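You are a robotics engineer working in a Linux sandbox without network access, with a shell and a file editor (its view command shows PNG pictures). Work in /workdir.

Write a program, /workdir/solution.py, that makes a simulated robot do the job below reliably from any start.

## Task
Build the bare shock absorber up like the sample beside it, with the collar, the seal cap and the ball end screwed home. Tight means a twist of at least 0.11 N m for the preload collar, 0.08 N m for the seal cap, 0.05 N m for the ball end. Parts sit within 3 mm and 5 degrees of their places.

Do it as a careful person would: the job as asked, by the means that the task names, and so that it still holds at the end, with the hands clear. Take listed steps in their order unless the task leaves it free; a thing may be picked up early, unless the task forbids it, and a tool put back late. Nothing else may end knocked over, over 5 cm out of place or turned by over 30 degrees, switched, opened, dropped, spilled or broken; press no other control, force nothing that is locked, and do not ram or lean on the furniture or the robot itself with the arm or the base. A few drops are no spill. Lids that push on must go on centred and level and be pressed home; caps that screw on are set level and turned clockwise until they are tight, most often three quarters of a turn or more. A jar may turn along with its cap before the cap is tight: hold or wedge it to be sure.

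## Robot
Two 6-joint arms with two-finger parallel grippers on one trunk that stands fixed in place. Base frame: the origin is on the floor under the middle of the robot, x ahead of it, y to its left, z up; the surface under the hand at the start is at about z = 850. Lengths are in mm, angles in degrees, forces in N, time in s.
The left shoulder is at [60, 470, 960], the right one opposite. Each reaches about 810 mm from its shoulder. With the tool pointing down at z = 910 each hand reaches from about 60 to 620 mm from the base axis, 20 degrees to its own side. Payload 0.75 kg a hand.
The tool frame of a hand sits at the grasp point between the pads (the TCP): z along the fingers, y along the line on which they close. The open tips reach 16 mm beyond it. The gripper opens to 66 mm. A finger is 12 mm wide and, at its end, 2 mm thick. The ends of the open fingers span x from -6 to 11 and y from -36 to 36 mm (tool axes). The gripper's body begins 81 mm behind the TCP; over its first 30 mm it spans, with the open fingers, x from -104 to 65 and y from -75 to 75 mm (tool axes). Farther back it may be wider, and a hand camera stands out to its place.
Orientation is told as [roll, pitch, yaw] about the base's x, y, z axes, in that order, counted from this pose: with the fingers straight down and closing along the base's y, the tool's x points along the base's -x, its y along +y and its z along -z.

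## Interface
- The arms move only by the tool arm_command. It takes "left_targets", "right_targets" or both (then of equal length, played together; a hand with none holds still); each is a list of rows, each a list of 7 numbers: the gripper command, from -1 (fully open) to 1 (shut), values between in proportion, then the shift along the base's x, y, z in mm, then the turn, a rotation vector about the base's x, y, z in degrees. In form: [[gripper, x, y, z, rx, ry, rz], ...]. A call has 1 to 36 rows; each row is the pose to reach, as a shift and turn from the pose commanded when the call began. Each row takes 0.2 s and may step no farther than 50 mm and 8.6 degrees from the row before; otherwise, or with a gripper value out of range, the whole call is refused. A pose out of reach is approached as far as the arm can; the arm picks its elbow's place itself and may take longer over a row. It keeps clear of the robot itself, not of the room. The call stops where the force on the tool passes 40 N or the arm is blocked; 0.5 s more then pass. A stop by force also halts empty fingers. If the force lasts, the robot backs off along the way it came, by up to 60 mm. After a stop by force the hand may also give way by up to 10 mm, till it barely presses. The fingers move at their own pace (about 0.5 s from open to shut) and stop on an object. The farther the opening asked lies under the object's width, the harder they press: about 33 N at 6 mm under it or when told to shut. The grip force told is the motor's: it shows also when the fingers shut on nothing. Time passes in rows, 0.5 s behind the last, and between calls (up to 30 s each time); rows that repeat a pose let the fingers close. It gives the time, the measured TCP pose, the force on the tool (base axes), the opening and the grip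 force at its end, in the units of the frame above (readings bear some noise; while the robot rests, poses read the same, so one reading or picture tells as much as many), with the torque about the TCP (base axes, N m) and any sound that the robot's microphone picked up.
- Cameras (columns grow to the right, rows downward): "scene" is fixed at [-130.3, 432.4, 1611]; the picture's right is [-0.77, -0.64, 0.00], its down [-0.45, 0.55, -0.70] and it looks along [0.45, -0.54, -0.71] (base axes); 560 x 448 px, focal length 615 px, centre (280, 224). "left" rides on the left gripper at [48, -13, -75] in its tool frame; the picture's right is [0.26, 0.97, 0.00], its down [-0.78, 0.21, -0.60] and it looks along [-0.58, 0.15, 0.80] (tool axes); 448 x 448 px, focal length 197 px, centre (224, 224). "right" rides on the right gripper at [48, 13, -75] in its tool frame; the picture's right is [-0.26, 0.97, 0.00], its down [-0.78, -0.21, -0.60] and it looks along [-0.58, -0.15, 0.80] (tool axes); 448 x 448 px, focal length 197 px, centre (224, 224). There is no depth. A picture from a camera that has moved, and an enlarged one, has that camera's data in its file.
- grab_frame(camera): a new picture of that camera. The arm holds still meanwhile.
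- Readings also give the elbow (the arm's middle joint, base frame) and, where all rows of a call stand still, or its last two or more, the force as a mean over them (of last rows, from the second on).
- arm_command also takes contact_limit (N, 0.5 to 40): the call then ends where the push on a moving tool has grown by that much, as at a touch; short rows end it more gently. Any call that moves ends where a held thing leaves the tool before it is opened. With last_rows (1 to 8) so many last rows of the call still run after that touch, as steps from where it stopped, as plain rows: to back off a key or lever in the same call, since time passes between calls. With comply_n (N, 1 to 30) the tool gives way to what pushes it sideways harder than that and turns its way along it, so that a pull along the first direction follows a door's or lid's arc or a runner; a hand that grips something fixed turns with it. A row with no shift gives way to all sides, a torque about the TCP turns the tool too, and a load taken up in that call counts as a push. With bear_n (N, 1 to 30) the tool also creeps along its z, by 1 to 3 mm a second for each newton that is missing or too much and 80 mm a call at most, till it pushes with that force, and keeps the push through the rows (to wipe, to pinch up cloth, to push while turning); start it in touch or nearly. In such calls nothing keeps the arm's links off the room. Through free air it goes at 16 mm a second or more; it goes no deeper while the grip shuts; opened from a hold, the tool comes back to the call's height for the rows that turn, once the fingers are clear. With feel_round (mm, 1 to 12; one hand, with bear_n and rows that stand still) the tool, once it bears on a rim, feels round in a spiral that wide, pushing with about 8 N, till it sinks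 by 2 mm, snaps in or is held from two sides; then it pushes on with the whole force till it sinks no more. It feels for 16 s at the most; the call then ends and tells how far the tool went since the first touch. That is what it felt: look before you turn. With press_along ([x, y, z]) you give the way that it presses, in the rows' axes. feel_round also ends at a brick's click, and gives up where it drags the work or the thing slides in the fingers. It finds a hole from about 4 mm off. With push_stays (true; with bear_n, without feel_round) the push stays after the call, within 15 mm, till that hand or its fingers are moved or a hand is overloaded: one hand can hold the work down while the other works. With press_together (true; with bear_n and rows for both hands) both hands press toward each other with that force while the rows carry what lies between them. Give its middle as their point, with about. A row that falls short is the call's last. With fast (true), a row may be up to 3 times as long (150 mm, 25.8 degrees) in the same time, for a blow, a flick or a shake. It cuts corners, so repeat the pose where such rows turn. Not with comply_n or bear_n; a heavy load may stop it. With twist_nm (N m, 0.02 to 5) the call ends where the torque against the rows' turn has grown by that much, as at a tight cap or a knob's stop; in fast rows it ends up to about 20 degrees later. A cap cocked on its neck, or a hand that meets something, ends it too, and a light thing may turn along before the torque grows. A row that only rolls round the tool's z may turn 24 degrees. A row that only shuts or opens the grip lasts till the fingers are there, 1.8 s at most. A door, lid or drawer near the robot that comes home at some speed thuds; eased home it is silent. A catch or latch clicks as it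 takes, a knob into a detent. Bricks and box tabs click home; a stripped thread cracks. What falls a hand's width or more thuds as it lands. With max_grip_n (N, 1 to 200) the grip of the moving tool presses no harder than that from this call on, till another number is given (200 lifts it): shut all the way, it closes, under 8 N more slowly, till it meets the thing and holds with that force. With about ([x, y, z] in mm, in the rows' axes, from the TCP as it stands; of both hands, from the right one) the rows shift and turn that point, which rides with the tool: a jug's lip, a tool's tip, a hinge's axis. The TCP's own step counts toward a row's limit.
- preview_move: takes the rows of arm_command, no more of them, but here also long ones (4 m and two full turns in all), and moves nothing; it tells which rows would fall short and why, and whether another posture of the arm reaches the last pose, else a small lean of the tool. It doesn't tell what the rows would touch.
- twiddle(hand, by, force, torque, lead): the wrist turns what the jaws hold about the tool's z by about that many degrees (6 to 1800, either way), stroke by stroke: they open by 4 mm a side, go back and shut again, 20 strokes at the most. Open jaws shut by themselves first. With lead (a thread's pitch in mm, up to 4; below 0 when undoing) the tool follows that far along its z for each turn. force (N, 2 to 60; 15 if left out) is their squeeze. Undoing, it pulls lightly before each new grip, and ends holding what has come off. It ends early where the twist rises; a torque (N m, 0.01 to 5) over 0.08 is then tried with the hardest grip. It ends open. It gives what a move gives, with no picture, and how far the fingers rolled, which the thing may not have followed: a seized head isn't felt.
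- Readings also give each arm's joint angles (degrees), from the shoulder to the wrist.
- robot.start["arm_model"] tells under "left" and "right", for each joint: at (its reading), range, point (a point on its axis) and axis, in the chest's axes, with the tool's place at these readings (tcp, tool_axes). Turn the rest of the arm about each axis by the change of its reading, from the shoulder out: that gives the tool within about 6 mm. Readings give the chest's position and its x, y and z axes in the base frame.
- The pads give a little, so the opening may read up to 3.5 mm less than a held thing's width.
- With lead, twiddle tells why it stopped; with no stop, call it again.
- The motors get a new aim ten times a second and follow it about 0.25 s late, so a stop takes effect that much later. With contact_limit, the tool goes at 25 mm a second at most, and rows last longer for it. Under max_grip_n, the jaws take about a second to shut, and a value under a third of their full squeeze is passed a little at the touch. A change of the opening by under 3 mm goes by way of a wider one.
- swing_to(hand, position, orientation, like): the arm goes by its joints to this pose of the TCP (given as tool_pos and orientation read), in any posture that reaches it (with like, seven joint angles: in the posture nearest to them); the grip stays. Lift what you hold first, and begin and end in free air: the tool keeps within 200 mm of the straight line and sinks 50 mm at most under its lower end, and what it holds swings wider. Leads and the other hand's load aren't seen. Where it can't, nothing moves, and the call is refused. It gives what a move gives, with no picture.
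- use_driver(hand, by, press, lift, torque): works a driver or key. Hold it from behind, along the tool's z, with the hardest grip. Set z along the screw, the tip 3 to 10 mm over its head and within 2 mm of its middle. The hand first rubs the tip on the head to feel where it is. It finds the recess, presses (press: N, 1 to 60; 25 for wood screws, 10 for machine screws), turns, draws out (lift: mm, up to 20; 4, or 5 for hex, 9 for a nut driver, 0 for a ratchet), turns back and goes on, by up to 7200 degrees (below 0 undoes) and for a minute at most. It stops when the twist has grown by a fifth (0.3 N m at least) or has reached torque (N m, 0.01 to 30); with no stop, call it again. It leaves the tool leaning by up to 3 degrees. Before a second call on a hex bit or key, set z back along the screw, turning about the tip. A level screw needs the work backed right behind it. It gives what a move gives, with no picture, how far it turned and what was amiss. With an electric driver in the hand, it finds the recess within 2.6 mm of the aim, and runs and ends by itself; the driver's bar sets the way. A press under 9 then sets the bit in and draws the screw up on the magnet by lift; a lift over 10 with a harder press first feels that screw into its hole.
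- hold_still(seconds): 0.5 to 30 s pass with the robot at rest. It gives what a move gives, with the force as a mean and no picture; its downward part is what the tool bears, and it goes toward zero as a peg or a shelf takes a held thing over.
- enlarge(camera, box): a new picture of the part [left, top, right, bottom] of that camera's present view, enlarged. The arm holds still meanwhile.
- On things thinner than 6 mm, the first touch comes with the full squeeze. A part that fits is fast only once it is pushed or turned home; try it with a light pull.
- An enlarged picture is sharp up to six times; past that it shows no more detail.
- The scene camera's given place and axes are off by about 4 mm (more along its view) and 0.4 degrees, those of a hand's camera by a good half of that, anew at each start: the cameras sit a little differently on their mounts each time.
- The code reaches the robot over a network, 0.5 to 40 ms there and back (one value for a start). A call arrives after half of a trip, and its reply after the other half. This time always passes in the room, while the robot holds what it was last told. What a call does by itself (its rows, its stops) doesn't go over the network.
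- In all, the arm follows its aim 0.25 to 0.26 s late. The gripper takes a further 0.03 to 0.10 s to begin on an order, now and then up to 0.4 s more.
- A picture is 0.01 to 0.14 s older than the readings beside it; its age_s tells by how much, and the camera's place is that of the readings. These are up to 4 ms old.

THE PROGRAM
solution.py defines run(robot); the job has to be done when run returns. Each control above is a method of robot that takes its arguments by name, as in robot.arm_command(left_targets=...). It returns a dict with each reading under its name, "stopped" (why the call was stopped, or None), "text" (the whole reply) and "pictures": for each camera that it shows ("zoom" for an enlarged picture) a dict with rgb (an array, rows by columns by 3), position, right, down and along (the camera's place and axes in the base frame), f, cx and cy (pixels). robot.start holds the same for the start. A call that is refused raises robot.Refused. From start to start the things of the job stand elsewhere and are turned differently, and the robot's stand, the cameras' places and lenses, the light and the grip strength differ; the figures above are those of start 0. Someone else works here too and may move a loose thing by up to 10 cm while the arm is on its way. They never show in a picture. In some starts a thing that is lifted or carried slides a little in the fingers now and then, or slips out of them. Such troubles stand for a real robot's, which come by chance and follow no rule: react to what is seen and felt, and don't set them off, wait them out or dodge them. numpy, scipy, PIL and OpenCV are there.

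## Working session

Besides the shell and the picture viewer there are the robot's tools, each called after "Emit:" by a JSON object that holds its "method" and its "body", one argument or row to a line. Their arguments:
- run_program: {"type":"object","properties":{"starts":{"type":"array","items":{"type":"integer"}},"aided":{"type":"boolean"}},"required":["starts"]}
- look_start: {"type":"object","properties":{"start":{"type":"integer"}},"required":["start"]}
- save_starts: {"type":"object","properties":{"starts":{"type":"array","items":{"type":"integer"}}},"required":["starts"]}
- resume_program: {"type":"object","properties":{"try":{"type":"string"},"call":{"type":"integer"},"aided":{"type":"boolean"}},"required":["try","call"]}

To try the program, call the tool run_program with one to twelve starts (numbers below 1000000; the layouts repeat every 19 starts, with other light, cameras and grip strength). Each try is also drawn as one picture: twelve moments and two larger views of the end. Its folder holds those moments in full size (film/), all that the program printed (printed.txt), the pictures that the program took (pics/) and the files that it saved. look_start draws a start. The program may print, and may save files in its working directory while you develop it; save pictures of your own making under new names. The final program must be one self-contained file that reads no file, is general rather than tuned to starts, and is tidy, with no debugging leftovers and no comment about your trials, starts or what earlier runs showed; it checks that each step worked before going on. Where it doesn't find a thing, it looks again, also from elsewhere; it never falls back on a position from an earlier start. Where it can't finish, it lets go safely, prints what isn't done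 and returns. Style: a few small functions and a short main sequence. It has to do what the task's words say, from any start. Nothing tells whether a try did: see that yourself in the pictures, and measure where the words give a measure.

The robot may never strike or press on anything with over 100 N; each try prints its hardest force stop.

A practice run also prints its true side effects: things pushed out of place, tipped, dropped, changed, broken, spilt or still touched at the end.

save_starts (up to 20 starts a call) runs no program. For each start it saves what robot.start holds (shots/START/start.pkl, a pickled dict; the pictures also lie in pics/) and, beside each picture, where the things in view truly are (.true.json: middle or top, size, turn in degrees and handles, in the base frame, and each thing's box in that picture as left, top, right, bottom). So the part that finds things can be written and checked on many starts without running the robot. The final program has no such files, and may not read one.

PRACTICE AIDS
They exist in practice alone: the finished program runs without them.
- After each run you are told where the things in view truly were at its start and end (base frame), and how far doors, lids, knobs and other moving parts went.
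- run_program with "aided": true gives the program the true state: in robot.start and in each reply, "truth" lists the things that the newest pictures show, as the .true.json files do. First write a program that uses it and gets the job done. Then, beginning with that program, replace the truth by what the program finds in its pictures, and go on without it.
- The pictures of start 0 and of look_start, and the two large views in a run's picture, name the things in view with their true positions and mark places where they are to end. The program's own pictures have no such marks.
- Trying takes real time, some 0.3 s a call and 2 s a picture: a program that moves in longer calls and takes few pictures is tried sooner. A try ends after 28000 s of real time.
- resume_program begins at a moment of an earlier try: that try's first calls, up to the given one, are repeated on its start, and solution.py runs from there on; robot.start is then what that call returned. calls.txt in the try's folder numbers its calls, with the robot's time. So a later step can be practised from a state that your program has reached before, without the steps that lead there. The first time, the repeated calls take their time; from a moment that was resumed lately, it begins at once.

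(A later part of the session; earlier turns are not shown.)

```bash
cd /workdir; cat src/a_geometry.py src/b_shapes.py src/c_vision.py
```

```text
"""Builds the bare shock absorber up like the sample beside it.

Lengths are in mm, angles in degrees; poses are 4 x 4 matrices. Things are
found by fitting edge models to the hand cameras' pictures, and every sighting
of the stand also calibrates the arm that took the picture.
"""
from dataclasses import dataclass
from itertools import cycle

import cv2
import numpy as np
from scipy.optimize import least_squares
from scipy.spatial.transform import Rotation

inv, norm = np.linalg.inv, np.linalg.norm
UP = np.array([0.0, 0.0, 1.0])
DOWNWARD = np.diag([-1.0, 1.0, -1.0])


class Trouble(Exception):
    """A step did not work."""


# ---------------------------------------------------------------- poses

def turn(vector):
    return Rotation.from_rotvec(vector, degrees=True).as_matrix()


def turn_vector(R):
    return Rotation.from_matrix(R).as_rotvec(degrees=True)


def pose(p=(0, 0, 0), R=np.eye(3)):
    T = np.eye(4)
    T[:3, :3], T[:3, 3] = R, p
    return T


def twist(x):
    return pose(x[:3], turn(x[3:]))


def untwist(T):
    return np.r_[T[:3, 3], turn_vector(T[:3, :3])]


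def step_between(A, B):
    """Shift and turn from pose A to pose B, in the base's axes."""
    return np.r_[B[:3, 3] - A[:3, 3], turn_vector(B[:3, :3] @ A[:3, :3].T)]


def apply(T, X):
    return np.asarray(X, float) @ T[:3, :3].T + T[:3, 3]


def unit(v):
    return v / (norm(v, axis=-1, keepdims=True) + 1e-12)


def about(point, R):
    return pose(point - R @ point, R)


def raised(T, height):
    return pose(height * UP) @ T


def uprighting(axis):
    """The least turn that makes this axis point up."""
    return Rotation.align_vectors([UP], [axis])[0].as_matrix()


def tilt_of(T):
    return np.degrees(np.arccos(np.clip(T[2, 2], -1, 1)))


# ---------------------------------------------------------------- shapes
# A shape is a function from the eye's place to the edges seen from there,
# as rows of [point, tangent]. A profile is an outline as (radius, height).

def line(a, b, n):
    a, b = np.array(a, float), np.array(b, float)
    return np.hstack([a + (b - a) * np.linspace(0.06, 0.94, n)[:, None], np.tile(unit(b - a), (n, 1))])


def circle(r, z, n, x=0.0, y=0.0):
    c, s = np.cos(np.arange(n) * 2 * np.pi / n), np.sin(np.arange(n) * 2 * np.pi / n)
    return np.c_[x + r * c, y + r * s, np.full(n, z), -s, c, np.zeros(n)]


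def flanks(low, high, n, eye, y=0.0):
    """The two outlines of an upright cone between two rims."""
    (r0, z0), (r1, z1), way = low, high, eye[:2] - [0, y]
    half = np.arccos(np.clip((r0 + (r1 - r0) * (eye[2] - z0) / (z1 - z0)) / norm(way), -1, 1))
    sides = [np.array([np.cos(a), np.sin(a)]) for a in np.arctan2(way[1], way[0]) + np.array([half, -half])]
    return np.vstack([line([*(r0 * u + [0, y]), z0], [*(r1 * u + [0, y]), z1], n) for u in sides])


def placed(shape, T):
    """The shape, moved to the pose T."""
    def moved(eye):
        edges = shape(apply(inv(T), eye))
        return np.c_[apply(T, edges[:, :3]), edges[:, 3:] @ T[:3, :3].T]
    return moved


def in_column(X, profile, y=0.0):
    r, z = np.transpose(profile)
    return np.hypot(X[..., 0], X[..., 1] - y) + 0.12 < np.interp(X[..., 2], z, r, 0, 0)


def unhidden(edges, eye, solid, steps=np.r_[0.6:24:0.6, 24:170:2.0]):
    """The edges whose lines of sight are free of the solid at these distances towards the eye."""
    return edges[~solid(edges[:, None, :3] + unit(eye - edges[:, :3])[:, None] * steps[:, None]).any(1)]


TIPS = 18.1   # how far the fingertips reach along the tool's z


def finger_edges(width):
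    edges = []
    for s in (-1, 1):
        y = s * width / 2
        edges += [line([8.15, y, TIPS], [-1.59, y, TIPS], 12), line([-1.59, y, TIPS], [-13.53, y + s * 3.33, -14], 20),
                  line([8.15, y + s * 2.06, TIPS], [12.65, y + s * 11.6, -4], 20)]
    return np.vstack(edges)


def in_fingers(X, width):
    x, out, back = X[..., 0], abs(X[..., 1]) - width / 2, TIPS + 0.3 - X[..., 2]
    return ((back > 0) & (out > 0.1 * back - 0.2) & (out < 2.4 + 0.5 * back)
            & (x > -2 - 0.37 * back) & (x < np.minimum(8.4 + 0.22 * back, 26)))


SAMPLE_Y, SHAFT_TOP, BODY_TOP = 95.5, 134.4, 80.1
BARE = [(12.45, 0), (12.45, 33), (10.23, 34), (10.23, 78.55), (9.06, BODY_TOP), (5.6, 80.2), (5.6, 87.14),
        (2, 87.2), (2, 133), (1.2, SHAFT_TOP)]
SAMPLE = [(12.45, 0), (12.45, 34), (14.1, 34.1), (14.1, 50.6), (12.3, 50.7), (12.3, 117), (14.05, 117.03),
          (14.05, 124.2), (6, 124.3), (6, 138), (7.4, 145), (6, 152)]


class Stand:
    """The stand, with its origin on the table under the bare shock; the sample stands along y."""
    colour, spots = "red", circle(10, 122, 10, y=SAMPLE_Y)[:, :3]

    def __init__(self):
        self.mounted = []

    def solid(self, X):
        beside = abs(abs(X[..., 1] - SAMPLE_Y / 2) - SAMPLE_Y / 2)
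        blocks = (X[..., 2] < 21.75) & (abs(X[..., 0]) < 17.4) & (beside < 21.4)
        parts = [in_column(X - part.seat * UP, part.profile) for part in self.mounted]
        return np.any([blocks, in_column(X, BARE), in_column(X, SAMPLE, SAMPLE_Y), *parts], axis=0)

    def shape(self, eye):
        edges = [line([-27, y, 4.8], [27, y, 4.8], 20) for y in (-44.77, 140.28)]
        for s in (-1, 1):
            edges.append(line([s * 29.72, -41, 4.8], [s * 29.72, 136, 4.8], 60))
            for y in (-38.23, 133.74):
                edges += [circle(3.4, 4.8, 12, s * 23.13, y), circle(1.19, 5.9, 6, s * 23.13, y)]
            for y in (0, SAMPLE_Y):
                edges += [line([s * 17.59, y - 19, 21.75], [s * 17.59, y + 19, 21.75], 12),
                          line([-15, y + s * 21.62, 21.75], [15, y + s * 21.62, 21.75], 10)]
        edges += [flanks((12.45, 22), (12.45, 33), 4, eye, y) for y in (0, SAMPLE_Y)]
        edges += [circle(12.45, 32.93, 30), flanks((10.23, 48), (10.23, 78.5), 12, eye), circle(10.23, 78.55, 30),
                  circle(9.06, BODY_TOP, 30), circle(5.6, 87.14, 20), flanks((2.02, 88), (2.02, 124), 14, eye),
                  circle(1.22, SHAFT_TOP, 10), flanks((6, 124), (6, 134), 4, eye, SAMPLE_Y)]
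        edges += [circle(14.06, z, 32, y=SAMPLE_Y) for z in (43.52, 117.03, 124.2)]
        return unhidden(np.vstack(edges), eye, self.solid)


@dataclass(frozen=True)
class Part:
    """A round part, with its origin in the middle of its underside."""
    name: str
    colour: str
    profile: tuple
    bore: float         # radius of its hole
    rims: tuple         # edges that show, as (radius, height)
    seat: float         # height of its underside on the finished shock
    hold: float         # height on it at which the pads take it
    tight: float = 0.0  # twist that it is screwed to, in N m
    sure: float = 0.6   # likeness by which it is told from other things; less will do where the colour is rare
    spins, spin_doubt = (0,), 0.1   # turns about its axis in which it looks different

    @property
    def radius(self):
        return max(r for r, _ in self.profile)

    @property
    def height(self):
        return self.profile[-1][1]

    @property
    def spots(self):
        """Points within it, at which a picture shows its colour."""
        r = (self.bore + self.profile[-1][0]) / 2
        return np.vstack([circle(r, z, 13)[:, :3] for z in (0.5, self.height - 0.5)])

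    def solid(self, X):
        return in_column(X, self.profile) & (np.hypot(X[..., 0], X[..., 1]) > self.bore + 0.1)

    def shape(self, eye):
        edges = [circle(r, z, int(14 + 3 * r)) for r, z in self.rims]
        edges += [flanks(a, b, 4, eye) for a, b in zip(self.profile, self.profile[1:]) if b[1] - a[1] > 3]
        return unhidden(np.vstack(edges), eye, self.solid, np.r_[0.6:30:0.6])


class Spring(Part):
    spins, spin_doubt = range(0, 360, 45), 20

    def wire(self, turns):
        z = np.interp(turns, [0, 0.9, 8.1, 9], [0.77, 2.47, 62.7, 64.4])
        return np.c_[11.68 * np.cos(2 * np.pi * turns), 11.68 * np.sin(2 * np.pi * turns), z]

    @property
    def spots(self):
        return self.wire(np.linspace(0, 9, 32))

    def shape(self, eye):
        turns = np.linspace(0, 8.99, 220)
        X = self.wire(turns)
        along = unit(self.wire(turns + 0.002) - X)
        aside = 0.77 * unit(np.cross(along, eye - X))
        return np.vstack([np.c_[X + aside, along], np.c_[X - aside, along]])


class BallEnd(Part):
    spins, spin_doubt = range(0, 180, 20), 10

    @property
    def spots(self):
        return np.vstack([circle(2.5, z, 4)[:, :3] for z in (3, 10, 25)])

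    def solid(self, X):
        eye = (np.hypot(X[..., 0], X[..., 2] - 20.7) < 6.6) & (abs(X[..., 1]) < 2.95)
        return eye | in_column(X, self.profile[:2])

    def shape(self, eye):
        def disc(eye):
            return np.vstack([circle(6.7, -3.03, 64), circle(6.7, 3.03, 64), flanks((6.7, -3.03), (6.7, 3.03), 10, eye)])
        top = placed(disc, pose(20.7 * UP, turn([90, 0, 0])))(eye)
        edges = [circle(5.97, 0, 64), flanks(*self.profile[:2], 12, eye), top[top[:, 2] > 18]]
        return unhidden(np.vstack(edges), eye, self.solid, np.r_[-28:28:0.5])   # it is black: only its outline shows


def ring(outer, bore, height):
    return ((outer, 0), (outer, height)), bore, tuple((r, z) for r in (outer, bore) for z in (0, height))


COLLAR = Part("preload collar", "purple", *ring(14.5, 10.75, 8.9), 34.2, 5.3, 0.11, sure=0.45)
SPACER = Part("spacer ring", "grey", *ring(14.09, 10.74, 7.3), 43.3, 5.0)
CAP = Part("seal cap", "silver", ((9.7, 0), (9.7, 8.6), (9.07, 9), (9.07, 10.83), (8.6, 11.47)), 2.3,
           ((9.7, 0), (9.07, 10.83), (8.6, 11.47), (2.68, 11.47)), 80.5, 5.5, 0.08, sure=0.55)
BUMP = Part("bump stop", "green", ((7.09, 0), (7.2, 6.2), (5.09, 10.7)), 2.3,
            ((7.09, 0), (7.2, 6.2), (5.09, 10.7), (2.68, 10.7), (2.38, 10.35)), 92.0, 7.2, sure=0.5)
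SPRING = Spring("shock spring", "blue", ((12.45, 0), (12.45, 65.2)), 10.9, (), 51.0, 48.0, sure=0.5)
CUP = Part("spring cup", "red", ((10.4, 0), (10.4, 4.9), (13.97, 5), (13.97, 12.1)), 2.3,
           ((13.97, 5), (13.97, 12), (2.45, 12.2)), 112.0, 7.0)
BALL = BallEnd("ball end", "black", ((5.97, 0), (5.97, 12), (6.7, 21), (4, 27.4)), 2.1, (), 124.4, 7.0, 0.05)
PARTS = (COLLAR, SPACER, CAP, BUMP, SPRING, CUP, BALL)


# ---------------------------------------------------------------- finding shapes in pictures
# T is the pose of a shape in the camera's frame; a doubt is a twist in the shape's frame.

def camera_pose(pic):
    return pose(pic["position"], turn(turn_vector(np.c_[pic["right"], pic["down"], pic["along"]])))


def project(pic, X):
    return X[..., :2] / np.maximum(X[..., 2:], 1.0) * pic["f"] + [pic["cx"], pic["cy"]]


def pixels(pic, X):
    """Rows and columns of these points in a map that has a border of one pixel round the picture."""
    uv = np.clip(project(pic, X) + 1, 0, np.array(pic["rgb"].shape[1::-1]) + 1).astype(int)
    return uv[..., 1], uv[..., 0]


def enlarged(robot, camera, X, margin):
    """A new picture that just shows the points X (camera frame)."""
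    whole = robot.start["pictures"][camera]
    uv, full = project(whole, X), np.array(whole["rgb"].shape[1::-1])
    low, high = np.clip(uv.min(0) - margin, 0, full), np.clip(uv.max(0) + margin, 0, full)
    size = int(np.clip((high - low).max(), 75, full.min()))
    left, top = (int(a) for a in np.clip((low + high - size) / 2, 0, full - size))
    if size > 420:
        return robot.grab_frame(camera=camera)["pictures"][camera]
    return robot.enlarge(camera=camera, box=[left, top, left + size, top + size])["pictures"]["zoom"]


def smooth(pic):
    if "smooth" not in pic:
        pic["smooth"] = cv2.GaussianBlur(pic["rgb"].astype(np.float32), (0, 0), 0.8)
    return pic["smooth"]


def colour_map(pic, colour):
    if colour not in pic:
        r, g, b = np.log(smooth(pic) + 12).transpose(2, 0, 1)
        red, blue, light = r - g, b - g, r - np.percentile(r, 75)
        pale = (abs(red) < 0.33) & (abs(blue + 0.1) < 0.27)
        masks = {"purple": (red > 0.15) & (blue > 0.1), "red": (red > 0.38) & (abs(blue + 0.1) < 0.3),
                 "green": (red < -0.05) & (blue < 0.1), "blue": (red < 0.1) & (blue > 0.05) & (light < -0.3),
                 "silver": pale & (light > -0.5), "grey": pale & (light > -0.9),
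                 "black": (light < -0.6) & (blue < 0.15) & (red > -0.15)}
        pic[colour] = np.pad(masks[colour], 1)
    return pic[colour]


def colour_share(pic, thing, T, shifts=np.zeros(3)):
    """The share of the thing's spots that have its colour, for each of these shifts (camera frame)."""
    return colour_map(pic, thing.colour)[pixels(pic, apply(T, thing.spots) + shifts[..., None, :])].mean(-1)


def in_picture(pic, T, edges):
    """The edge points that show in the picture, their pixels, and the edges' normals there."""
    X = apply(T, edges[:, :3])
    uv = project(pic, X)
    along = unit(project(pic, apply(T, edges[:, :3] + 0.1 * edges[:, 3:])) - uv)
    shown = ((uv > 3) & (uv < np.array(pic["rgb"].shape[1::-1]) - 3)).all(1)
    if "hides" in pic:
        shown &= ~pic["hides"](X)
    return edges[shown, :3], uv[shown], along[shown][:, ::-1] * [-1, 1]


def edge_cost(pic, X, normals, near):
    """From 0 to 1, how far the points X (camera frame) lie from edges that have these normals."""
    if "distances" not in pic:
        gx, gy = cv2.Sobel(smooth(pic), -1, 1, 0), cv2.Sobel(smooth(pic), -1, 0, 1)
        edge = cv2.Canny(gx.astype(np.int16), gy.astype(np.int16), 30, 60, L2gradient=True) > 0
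        angle = 0.5 * np.arctan2(2 * (gx * gy).sum(2), (gx * gx - gy * gy).sum(2))
        masks = [~edge | (abs(np.sin(angle - k * np.pi / 12)) > 0.3) for k in range(12)]
        maps = [cv2.distanceTransform(np.uint8(mask), cv2.DIST_L2, 3) for mask in masks]
        pic["distances"] = np.pad(maps, ((0, 0), (1, 1), (1, 1)), constant_values=99)
    bins = np.round(np.arctan2(normals[..., 1], normals[..., 0]) / np.pi * 12).astype(int) % 12
    return np.minimum(pic["distances"][(bins, *pixels(pic, X))] / near, 1).mean(-1)


def likeness(pic, shape, T):
    """From 0 to 1, how well the shape's edges lie on those of the picture."""
    edges = shape(inv(T)[:3, 3])
    X, _, normals = in_picture(pic, T, edges)
    if len(X) < 10:
        return 0.0
    return (1 - edge_cost(pic, apply(T, X), normals, max(2.5, pic["f"] / T[2, 3]))) * min(1, len(X) / len(edges) / 0.7)


def likely_poses(pic, camera, thing, rests, places, near):
    """The places at which the thing, lying in one of these ways, fits best: as (cost, pose), best first."""
    view, found = inv(camera), []
    for rest in rests:
        left = places[colour_share(pic, thing, view @ rest, places @ view[:3, :3].T) > 0.35]
        while len(left):   # a patch at a time, as the shape changes with the direction of view
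            close = norm(left - left[0], axis=1) < 50
            patch, left = left[close], left[~close]
            T = view @ pose(patch.mean(0)) @ rest
            edges = thing.shape(inv(T)[:3, 3])
            X, _, normals = (a[::max(1, len(a) // 60)] for a in in_picture(pic, T, edges))
            if len(X) > min(50, 0.5 * len(edges)):
                shifts = (patch - patch.mean(0)) @ view[:3, :3].T
                costs = edge_cost(pic, apply(T, X) + shifts[:, None], normals, near)
                costs += 0.3 * (1 - np.minimum(colour_share(pic, thing, T, shifts) / 0.7, 1))
                found.append((costs.min(), pose(patch[costs.argmin()]) @ rest))
    return sorted(found, key=lambda item: item[0])


def search_pose(pic, shape, T, doubt):
    """Coarse search round T by evolving a crowd of guesses. Gives the cost and the pose."""
    X, _, normals = (a[::max(1, len(a) // 130)] for a in in_picture(pic, T, shape(inv(T)[:3, 3])))
    if len(X) < 10:
        return 1.0, T
    middle, rng = T @ pose(X.mean(0)), np.random.default_rng(0)
    guesses = rng.normal(size=(8000, 6)) * doubt
    for heat in 0.82 ** np.arange(14):
        moved = apply(middle, (X - X.mean(0)) @ turn(guesses[:, 3:]).transpose(0, 2, 1) + guesses[:, None, :3])
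        near = max(2.0, 0.3 * max(doubt[:3]) * heat * pic["f"] / middle[2, 3])
        cost = edge_cost(pic, moved, normals, near) + 0.003 * ((guesses / doubt) ** 2).sum(1)
        best = np.argsort(cost)[:60]
        a, b, c = guesses[rng.choice(best, (3, 1000))]
        noise = rng.normal(size=a.shape) * doubt * heat * [0.1, 0.1, 0.15, 0.2, 0.2, 0.2]
        guesses = np.vstack([guesses[best], a + 0.4 * (b - c) + noise])
    return cost.min(), middle @ twist(guesses[0]) @ pose(-X.mean(0))


def nearest_edges(pic, uv, normals, reach):
    """Offset along each normal to the best edge nearby, and that edge's strength."""
    s = np.arange(-reach - 1, reach + 1.01, 0.5)
    P, aside = uv[:, None] + s[:, None] * normals[:, None] - 0.5, normals[:, None, ::-1] * [-1, 1]
    profile = np.mean([cv2.remap(smooth(pic), (P + k * aside).astype(np.float32), None, cv2.INTER_CUBIC,
                                 borderMode=cv2.BORDER_REPLICATE) for k in (-1.5, 0, 1.5)], axis=0)
    slope = norm(profile[:, 2:] - profile[:, :-2], axis=2)
    a, b, c, s = slope[:, :-2], slope[:, 1:-1], slope[:, 2:], s[2:-2]
    score = np.sqrt(b) * (b >= a) * (b >= c) * np.exp(-(s / reach) ** 2)
    k = np.arange(len(uv)), score.argmax(1)
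    return s[k[1]] + 0.25 * (a - c)[k] / np.minimum((a - 2 * b + c)[k], -1e-6), b[k] * (score[k] > 0)


def fit_edges(pic, shape, T, expected, doubt):
    """Refines T. Gives the share of the edges that were found, the pose and its information matrix."""
    prior = np.diag(1 / np.square(doubt))
    for reach in (1.5, 1, 0.7, 0.5, 0.4, 0.35, 0.35):
        edges = shape(inv(T)[:3, 3])
        X, uv, normals = in_picture(pic, T, edges)
        if len(X) < 10:
            return 0.0, T, prior
        C = apply(T, X)
        reach = max(1.8, reach * pic["f"] / np.median(C[:, 2]))
        offsets, strength = nearest_edges(pic, uv, normals, reach)
        slopes = (np.c_[normals, -(normals * C[:, :2]).sum(1) / C[:, 2]] * pic["f"] / C[:, 2:]) @ T[:3, :3]
        A, r = (a[strength > 3] / (0.3 * reach) for a in (np.c_[slopes, np.radians(np.cross(X, slopes))], offsets))
        x, pull = np.zeros(6), prior @ untwist(inv(T) @ expected)
        for _ in range(6):
            weighted = A.T * 0.3 / (1 + (r - A @ x) ** 2) ** 2
            x = np.linalg.solve(weighted @ A + prior, weighted @ r + pull)
        T = T @ twist(x)
    return (abs(r - A @ x) < 1.1).sum() / max(len(X), 0.7 * len(edges)), T, weighted @ A


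def locate(pic, shape, guesses, doubt):
    """The best fit near any of the guesses, as fit_edges gives it."""
    doubt = np.array(doubt, float)
    coarse = sorted(((*search_pose(pic, shape, T, doubt), T) for T in guesses), key=lambda item: item[0])
    return max((fit_edges(pic, shape, T, guess, doubt) for _, T, guess in coarse[:3]), key=lambda fit: fit[0])
```

```bash
cd /workdir; cat src/d_arm.py src/e_plan.py src/f_bench.py
```

```text
# ---------------------------------------------------------------- an arm

JOINTS = [0, 1, 3, 4, 5, 6]
FRICTION = np.array([0.2, 0.55, 0.55, 0.08, 0.1, 0.4])   # how far each joint trails its command
SAG = np.array([0, -0.8, -0.7, 0, 0, 0])                 # how far it has to lead, to bear the arm's weight
CALIBRATION_DOUBT = np.array([1.5, 0.6, 0.8, 3, 1.5, 2, 15, 15, 3, 0.5, 0.5, 0.5, 0.25, 0.25, 0.25])
MODEL_NOISE = np.diag(np.square([0.6, 0.6, 0.6, 0.1, 0.1, 0.1]))
STIFFNESS = 75.0   # of shoulder and elbow, in N mm for each square degree
FULL_WIDTH = 66.0
REACH = 595.0   # from shoulder to wrist, with the elbow still bent


class Arm:
    """One arm with its hand and camera. Poses are true poses: readings corrected by the calibration."""

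    def __init__(self, robot, side):
        self.robot, self.side, self.reading = robot, side, robot.start
        model = robot.start["arm_model"][side]
        chest = pose(robot.start["chest position"], np.transpose(robot.start["chest axes"]))
        self.zero, self.limits = np.array(model["at"])[JOINTS], np.array(model["range"])[JOINTS]
        self.points = apply(chest, model["point"])[JOINTS]
        self.axes = unit(np.array(model["axis"]) @ chest[:3, :3].T)[JOINTS]
        self.first = chest @ pose(model["tcp"], turn(turn_vector(np.transpose(model["tool_axes"]))))
        self.shoulder, self.wrist = self.points[1], apply(inv(self.first), self.points[4])
        self.mount = inv(self.first) @ camera_pose(robot.start["pictures"][side])
        self.calibration = np.zeros(15)   # joint offsets, shift of the base, twist of the camera
        self.fix = np.eye(4)              # what the last sighting showed beyond the calibration
        self.sightings = []
        self.command = self.inverse(pose(self.read("tool_pos") + 6 * UP, DOWNWARD), self.angles())[0]
        self.sag = self.command - self.angles()
        self.opening, self.parked = FULL_WIDTH, False
        self.held = None
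        self.grip, self.spin = np.eye(4), np.eye(4)   # the held part's pose in the tool's frame is their product

    # kinematics

    def forward(self, q):
        """The tool's pose at joint angles q, and its change with them."""
        T, axes, points = np.eye(4), [], []
        for axis, point, R in zip(self.axes, self.points, turn(self.axes * (q - self.zero)[:, None])):
            axes.append(T[:3, :3] @ axis)
            points.append(apply(T, point))
            T = T @ about(point, R)
        T = T @ self.first
        return T, np.c_[np.radians(np.cross(axes, T[:3, 3] - points)), axes].T

    def inverse(self, T, q):
        """Joint angles near q for the uncorrected pose T, and by how much they miss it."""
        for _ in range(40):
            now, J = self.forward(q)
            miss = step_between(now, T)
            if norm(miss) < 0.01:
                break
            step = np.linalg.solve(J.T @ J + 1e-3 * np.eye(6), J.T @ miss)
            q = q + step * min(1, 25 / abs(step).max())
            q[2] = max(q[2], 14)
        return q, norm(miss)

    def uncorrected(self, T):
        return pose(-self.calibration[6:9]) @ inv(self.fix) @ T

    def slack(self, T):
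        """How much farther than to the pose T the arm could stretch."""
        return REACH - norm(apply(self.uncorrected(T), self.wrist) - self.shoulder)

    def angles_for(self, T, near=None, spare=0):
        """The joint readings at which the tool truly has the pose T, or None if it is out of reach."""
        if self.slack(T) < spare - 3:
            return None
        offsets, T = self.calibration[:6], self.uncorrected(T)
        if near is None:
            way, first = T[:2, 3] - self.shoulder[:2], self.first[:2, 3] - self.shoulder[:2]
            swing = np.degrees(np.arctan2(way[1], way[0]) - np.arctan2(first[1], first[0])) * self.axes[0, 2]
            near = np.array([self.zero[0] + swing, 15, 80, 0, 85, 0])
            roll = untwist(inv(self.forward(near)[0]) @ T)[5] * np.sign(self.axes[5] @ self.first[:3, 2])
            near[5] = np.clip(roll, -170, 170)
        q, miss = self.inverse(T, near + offsets)
        q = q - offsets
        inside = (q > self.limits[:, 0] + 3 + spare).all() and (q < self.limits[:, 1] - 3 - spare).all()
        return q if miss < 0.3 and inside else None

    def read(self, name):
        return np.array(self.reading[f"{self.side}_{name}"])

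    def angles(self):
        """The joint angles, made finer by the reading of the tool's place."""
        q = self.read("joint angles")[JOINTS]
        T, J = self.forward(q)
        return q + J[:3].T @ np.linalg.solve(J[:3] @ J[:3].T + np.eye(3), self.read("tool_pos") - T[:3, 3])

    def calibrated(self, q, calibration):
        return pose(calibration[6:9]) @ self.forward(q + calibration[:6])[0]

    def pose_at(self, q):
        return self.fix @ self.calibrated(q, self.calibration)

    def tool(self):
        return self.pose_at(self.angles())

    def lens(self):
        return twist(self.calibration[9:]) @ self.mount

    def tips(self):
        return apply(self.tool(), [0, 0, TIPS])

    def camera(self):
        return self.tool() @ self.lens()

    # motion

    def send(self, commands, turn_limit=8.0, **options):
        """Commands these joint angles in turn, in rows that are short enough."""
        rows, last = [], self.command
        for q in commands:
            step = step_between(self.forward(last)[0], self.forward(q)[0])
            n = int(max(norm(step[:3]) / 46, norm(step[3:]) / turn_limit, abs(q - last).max() / 23)) + 1
            rows, last = rows + [last + (q - last) * (k + 1) / n for k in range(n)], q
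        for piece in np.array_split(rows + rows[-1:], len(rows) // 36 + 1):
            origin, gripper = self.forward(self.command)[0], 1 - 2 * self.opening / FULL_WIDTH
            targets = [[gripper, *step_between(origin, self.forward(q)[0])] for q in piece]
            self.reading = self.robot.arm_command(**{f"{self.side}_targets": targets}, **options)
            self.command = piece[-1]
            if self.reading["stopped"] or abs(self.command - self.angles()).max() > 9:
                self.command, self.sag = self.angles(), SAG
                raise Trouble(f"the {self.side} arm was held up")

    def play(self, path, touching=False):
        """Goes through these joint angles, each joint's command leading by its sag and friction."""
        before, commands = self.angles(), []
        lag = np.clip(self.command - self.sag - before, -FRICTION, FRICTION) * [0.5, 0.5, 0.5, 1, 1, 0.5]
        for a, b in zip([before, *path], path):
            lag = np.where(abs(b - a) > 0.02, np.sign(b - a) * FRICTION, lag)
            commands.append(b + self.sag + lag)
        self.send(commands)
        if not touching:
            lag = self.command - self.sag - self.angles()
            self.sag = self.sag + lag - np.clip(lag, -FRICTION, FRICTION)

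    def path_to(self, goal, pace, q0):
        """Joint angles along a straight line from q0 to the pose, pace mm apart."""
        T0, q1 = self.pose_at(q0), self.angles_for(goal)
        if q1 is None:
            raise Trouble(f"the {self.side} arm does not reach {goal[:3, 3].round()}")
        way = goal[:3, 3] - T0[:3, 3]
        turning = max(norm(step_between(T0, goal)[3:]), abs((q1 - q0)[5]) - abs((q1 - q0)[0]))
        n, path = int(max(norm(way) / pace, turning / 6)) + 1, []
        for t in np.arange(1, n + 1) / n:
            t = t - 0.25 * np.sin(2 * np.pi * t) / (2 * np.pi)
            near = q0 + t * (q1 - q0)
            q = self.angles_for(pose(T0[:3, 3] + t * way, self.pose_at(near)[:3, :3]), near, spare=-5)
            path.append(near if q is None else q)
        return path

    def move(self, *goals, pace=35, touching=False):
        """Goes straight from pose to pose."""
        path = [self.angles()]
        for goal in goals:
            path += self.path_to(goal, pace, path[-1]) + [self.angles_for(goal)] * (goal is not goals[-1])
        self.play(path[1:], touching)

    def nudge(self, shift, lever, least):
        """Shifts the point at lever (tool frame) with the wrist, which is finest, or up and down with the elbow too."""
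        q = self.angles()
        T, J = self.forward(q + self.calibration[:6])
        J = (J[:3] + np.radians(np.cross(J[3:].T, T[:3, :3] @ lever)).T)[:len(shift), 5 - len(shift):5]
        change = np.linalg.solve(J, shift)
        q[5 - len(shift):5] += change * (abs(change) * norm(J, axis=0) > least)
        self.play([q])

    def settle(self, goal, within=0.55, height_within=1.2, lever=(0, 0, TIPS), tries=25):
        """Comes to rest with the point at lever where it is in the goal."""
        for k in range(tries):
            miss = apply(goal, lever) - apply(self.tool(), lever)
            if k < 3 and (norm(miss) > 3.5 or norm(step_between(self.tool(), goal)[3:]) > 1.5):
                self.move(goal)
            elif abs(miss[2]) > height_within:
                self.nudge(miss, lever, 0)
            elif norm(miss[:2]) > within:
                self.nudge(miss[:2], lever, 0.6 * within)
            else:
                break

    def come_down(self, goal):
        """Aims from just over the goal, then sinks to it without pushing long on what it may touch there."""
        self.move(raised(goal, 7), pace=12)
        self.settle(raised(goal, 6), 1.2, 2.5)
        self.settle(goal, 2.0, 1.0, tries=4)

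    def roll(self, by, step=23.0):
        """Turns the hand about its own axis, anticlockwise from above."""
        self.send([self.command + [0, 0, 0, 0, 0, np.sign(self.axes[5, 2]) * by]], step)

    def press(self, force):
        """Leans down on what the hand touches, by about this force beyond the joints' friction."""
        q, down = self.angles(), -self.forward(self.angles())[1][2]
        lead = np.sign(down) * FRICTION + force * down / STIFFNESS
        self.send([np.where([0, 1, 1, 0, 0, 0], q + self.sag + lead, self.command)])

    def twist(self):
        """The torque with which the wrist turns the hand clockwise, friction included."""
        return -self.read("wrist_torque") @ self.tool()[:3, 2]

    def set_opening(self, opening, **options):
        self.opening = float(np.clip(opening, 0, FULL_WIDTH))
        rows = [[1 - 2 * self.opening / FULL_WIDTH, 0, 0, 0, 0, 0, 0]] * 2
        self.reading = self.robot.arm_command(**{f"{self.side}_targets": rows}, **options)
        return float(self.read("width"))

    # sight

    def look(self, points, margin=6, past_load=False):
        """A picture enlarged to show these points. It knows what the hand, and its load, hide in it."""
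        lens, width, load, grip = self.lens(), self.read("width"), past_load and self.held, self.grip

        def hides(X):
            rays = apply(lens, unit(X)[:, None] * np.arange(30, 170, 1.0)[:, None])
            hidden = in_fingers(rays, width)
            if load:
                hidden |= in_column(apply(inv(grip), rays), [(load.radius + 1.5, z) for z in (-1, load.height + 1)])
            return hidden.any(1)
        return dict(enlarged(self.robot, self.side, apply(inv(self.camera()), points), margin), hides=hides)

    def find_fingers(self):
        """Finds from the fingertips how the camera really sits on the hand."""
        edges = finger_edges(self.read("width"))
        pic = enlarged(self.robot, self.side, apply(inv(self.mount), edges[:, :3]), 12)
        share, T, _ = locate(pic, lambda eye: edges, [inv(self.mount)], (2.5, 2.5, 2.5, 0.05, 0.05, 0.05))
        if share < 0.6:
            raise Trouble(f"the {self.side} camera does not show the fingertips")
        self.mount = inv(T)

    def calibrate(self, anchor, seen, information):
        """Takes in that the pose anchor was seen at seen in the camera's frame."""
        noise = inv(information + 1e-3 * np.eye(6))
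        self.sightings.append((self.angles(), seen, np.linalg.cholesky(inv(noise + MODEL_NOISE)).T))

        def miss(x, q, seen):
            return untwist(inv(anchor) @ self.calibrated(q, x) @ twist(x[9:]) @ self.mount @ seen)

        def misses(x):
            return np.r_[np.ravel([weight @ miss(x, q, seen) for q, seen, weight in self.sightings]), x / CALIBRATION_DOUBT]
        self.calibration = least_squares(misses, self.calibration, loss="soft_l1", f_scale=2, max_nfev=8).x
        rest = MODEL_NOISE @ inv(MODEL_NOISE + noise) @ miss(self.calibration, self.angles(), seen)
        self.fix = anchor @ inv(twist(rest)) @ inv(anchor)


# ---------------------------------------------------------------- planning grasps

TABLE = 850.0
CARRY_HEIGHT = 172.0   # over the table: clear of the sample
HAND_BOXES = np.array([[-35, 0, -112, 35, 76, -77], [30, 0, -105, 68, 28, -60], [-115, 0, -160, -30, 28, -90],
                       [-35, 0, -220, 35, 35, -110]], float)
FINGER_BOXES = np.array([[-6, 0, 8, 12, 8, TIPS], [-11, 0, -7, 17, 15, 8], [-17, 0, -27, 23, 25, -7],
                         [-26, 0, -77, 26, 30, -27]], float)


def hand_boxes(opening):
    """One half of the hand, as low and high corners in the tool's frame."""
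    return np.vstack([HAND_BOXES, FINGER_BOXES + np.array([0, 1, 0] * 2) * opening / 2])


def corners(boxes):
    return np.array([[b[i], s * b[4], b[k]] for b in boxes for i in (0, 3) for s in (-1, 1) for k in (2, 5)])


def clearance(T, opening, balls):
    """How far the hand stays from obstacles that are given as rows of [centre, radius]."""
    X, boxes = apply(inv(T), balls[:, :3])[:, None], hand_boxes(opening)
    X[..., 1] = abs(X[..., 1])
    outside = np.maximum(boxes[:, :3] - X, X - boxes[:, 3:])
    return (norm(np.maximum(outside, 0), axis=2) + np.minimum(outside.max(2), 0) - balls[:, 3:]).min()


def column_balls(P, profile):
    r, z = np.transpose(profile)
    heights = np.linspace(min(r[0], z[-1]) / 2, z[-1] - min(r[-1], z[-1]) / 2, int(z[-1] / 6) + 1)
    return np.c_[apply(P, heights[:, None] * UP), np.interp(heights, z, r)]


def stand_balls(S):
    rim = [line([s * 27, -45, 2], [s * 27, 140, 2], 24) for s in (-1, 1)]
    rim += [line([-30, y, 2], [30, y, 2], 8) for y in (-42, 137)]
    rim += [line([s * 15, y - 22, 19], [s * 15, y + 22, 19], 6) for s in (-1, 1) for y in (0, SAMPLE_Y)]
    X = apply(S, np.vstack(rim)[:, :3])
    return np.vstack([np.c_[X, np.full(len(X), 3.0)], column_balls(S @ pose([0, SAMPLE_Y, 0]), SAMPLE)])


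def lowest_tip(T, width=0):
    return apply(T, [[x, s * width / 2, TIPS] for x in (-1.6, 8.2) for s in (-1, 1)])[:, 2].min()


def grip_for(part, lean, off_axis=2.5):
    """The part's pose in the tool's frame when the hand leans by so much about the closing line."""
    R = turn([0, -lean, 0]) @ DOWNWARD
    T = pose(part.hold * UP - R @ [off_axis, 0, TIPS - 3], R)
    return inv(raised(T, max(0, min(part.hold - 3, 3.2) - lowest_tip(T))))


def overhang(arm):
    """How much higher the held part has to be let go, for the fingertips to stay over what it will rest on."""
    return max(0, 1 - lowest_tip(inv(arm.grip), arm.read("width")))


def holding(P, yaw, grip):
    """The tool's pose when a part that is held with this grip is at P, turned about its axis by yaw."""
    return P @ pose(R=turn(yaw * UP)) @ inv(grip)


def within_reach(arm, T, pivot=(0, 0, TIPS)):
    """T, leaning outwards about the pivot (tool frame) as little as the arm needs."""
    point = apply(T, pivot)
    axis = unit(np.cross(point - arm.shoulder, UP))
    for lean in range(0, 50, 2):
        leaning = about(point, turn(lean * axis)) @ T
        if arm.slack(leaning) > 0:
            break
    return leaning


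def aloft(arm, T):
    """T raised until the fingers and what they hold are over everything."""
    lowest = min(apply(T, [0, 0, TIPS])[2], (T @ arm.grip)[2, 3] if arm.held else np.inf)
    return within_reach(arm, raised(T, max(0, TABLE + CARRY_HEIGHT - lowest)))


def bearing(arm, point):
    return np.degrees(np.arctan2(*(point - arm.shoulder)[1::-1]))


def lookout(arm, target, height, swing=0):
    """A pose in which the fingers point at the target from this far."""
    T = pose(target + (height + TIPS) * UP, turn((bearing(arm, target) / 2 + swing) * UP) @ DOWNWARD)
    return within_reach(arm, T, (0, 0, height + TIPS))


def strain(arm, T, opening, room, least=4.0):
    """How awkward the pose is in the room, which is (obstacles, far end of the free bench)."""
    balls, far = room
    twisted = np.degrees(np.arccos(unit(T[:2, 0]) @ unit(arm.shoulder[:2] - apply(T, arm.wrist)[:2])))
    if arm.slack(T) < 2 or twisted > 162:
        return np.inf
    X = apply(T, corners(hand_boxes(opening)))
    gap = min(clearance(T, opening, balls), X[:8 * len(HAND_BOXES), 2].min() - TABLE)
    if gap < least:
        return np.inf
    return max(0, 20 - gap) ** 2 / 40 + max(0, X[:, 0].max() - far) ** 2 / 150 + (twisted / 120) ** 2


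def best_yaw(arm, places, grip, opening, room):
    """The cost and yaw of the easiest way to hold a part at each of these places."""
    options = [(sum(strain(arm, holding(P, yaw, grip), opening, room) for P in places) / len(places), yaw)
               for yaw in range(-180, 180, 10)]
    for cost, yaw in sorted(options):
        if cost < np.inf and all(arm.angles_for(holding(P, yaw, grip), spare=3) is not None for P in places):
            return cost, yaw
    return np.inf, 0


# ---------------------------------------------------------------- the bench

TILES = [(10, y, 0) for y in (-60, 150, -260, 330)] + [   # places to look at from the stand, and the hand's swing
    (x, y, swing) for x, swing in ((-70, 40), (100, -40)) for y in (40, -140, 220, -320, 400)]


class Bench:
    """What is known of the bench: where the stand and the loose parts are, and what is mounted."""

    def __init__(self, robot):
        self.robot = robot
        self.arms = [Arm(robot, "left"), Arm(robot, "right")]
        self.stand, self.model, self.loose = None, Stand(), {}
        self.tiles = cycle(TILES)
        self.far = 0.0   # the bench is known to be free up to this x

    def nearest_arm(self, point):
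        return min(self.arms, key=lambda arm: norm(arm.shoulder - point) + 60 * (not arm.sightings))

    def room(self, part, mounting=False):
        """The obstacles to the hand while it takes this part from the table, or mounts it."""
        balls = [stand_balls(self.stand)] + [column_balls(P, p.profile) for p, P in self.loose.items() if p is not part]
        if mounting:   # the shaft goes between the fingers, up to the palm
            balls.append(column_balls(self.stand, BARE)[-8:] - [0, 0, 0, 9])
        else:
            balls.append(column_balls(self.stand, BARE))
            balls += [column_balls(raised(self.stand, p.seat), p.profile) for p in self.model.mounted]
        return np.vstack(balls), self.far

    def travel(self, arm, T):
        """Brings the hand over T by way of the carrying height, with the other arm out of the way."""
        for other in self.arms:
            if other is not arm and not other.parked:
                self.park(other)
        arm.parked = False
        arm.move(aloft(arm, arm.tool()), aloft(arm, T))

    def park(self, arm):
        arm.move(aloft(arm, arm.tool()), pose(arm.shoulder + [220, 0, 200], DOWNWARD))
        arm.parked = True
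```

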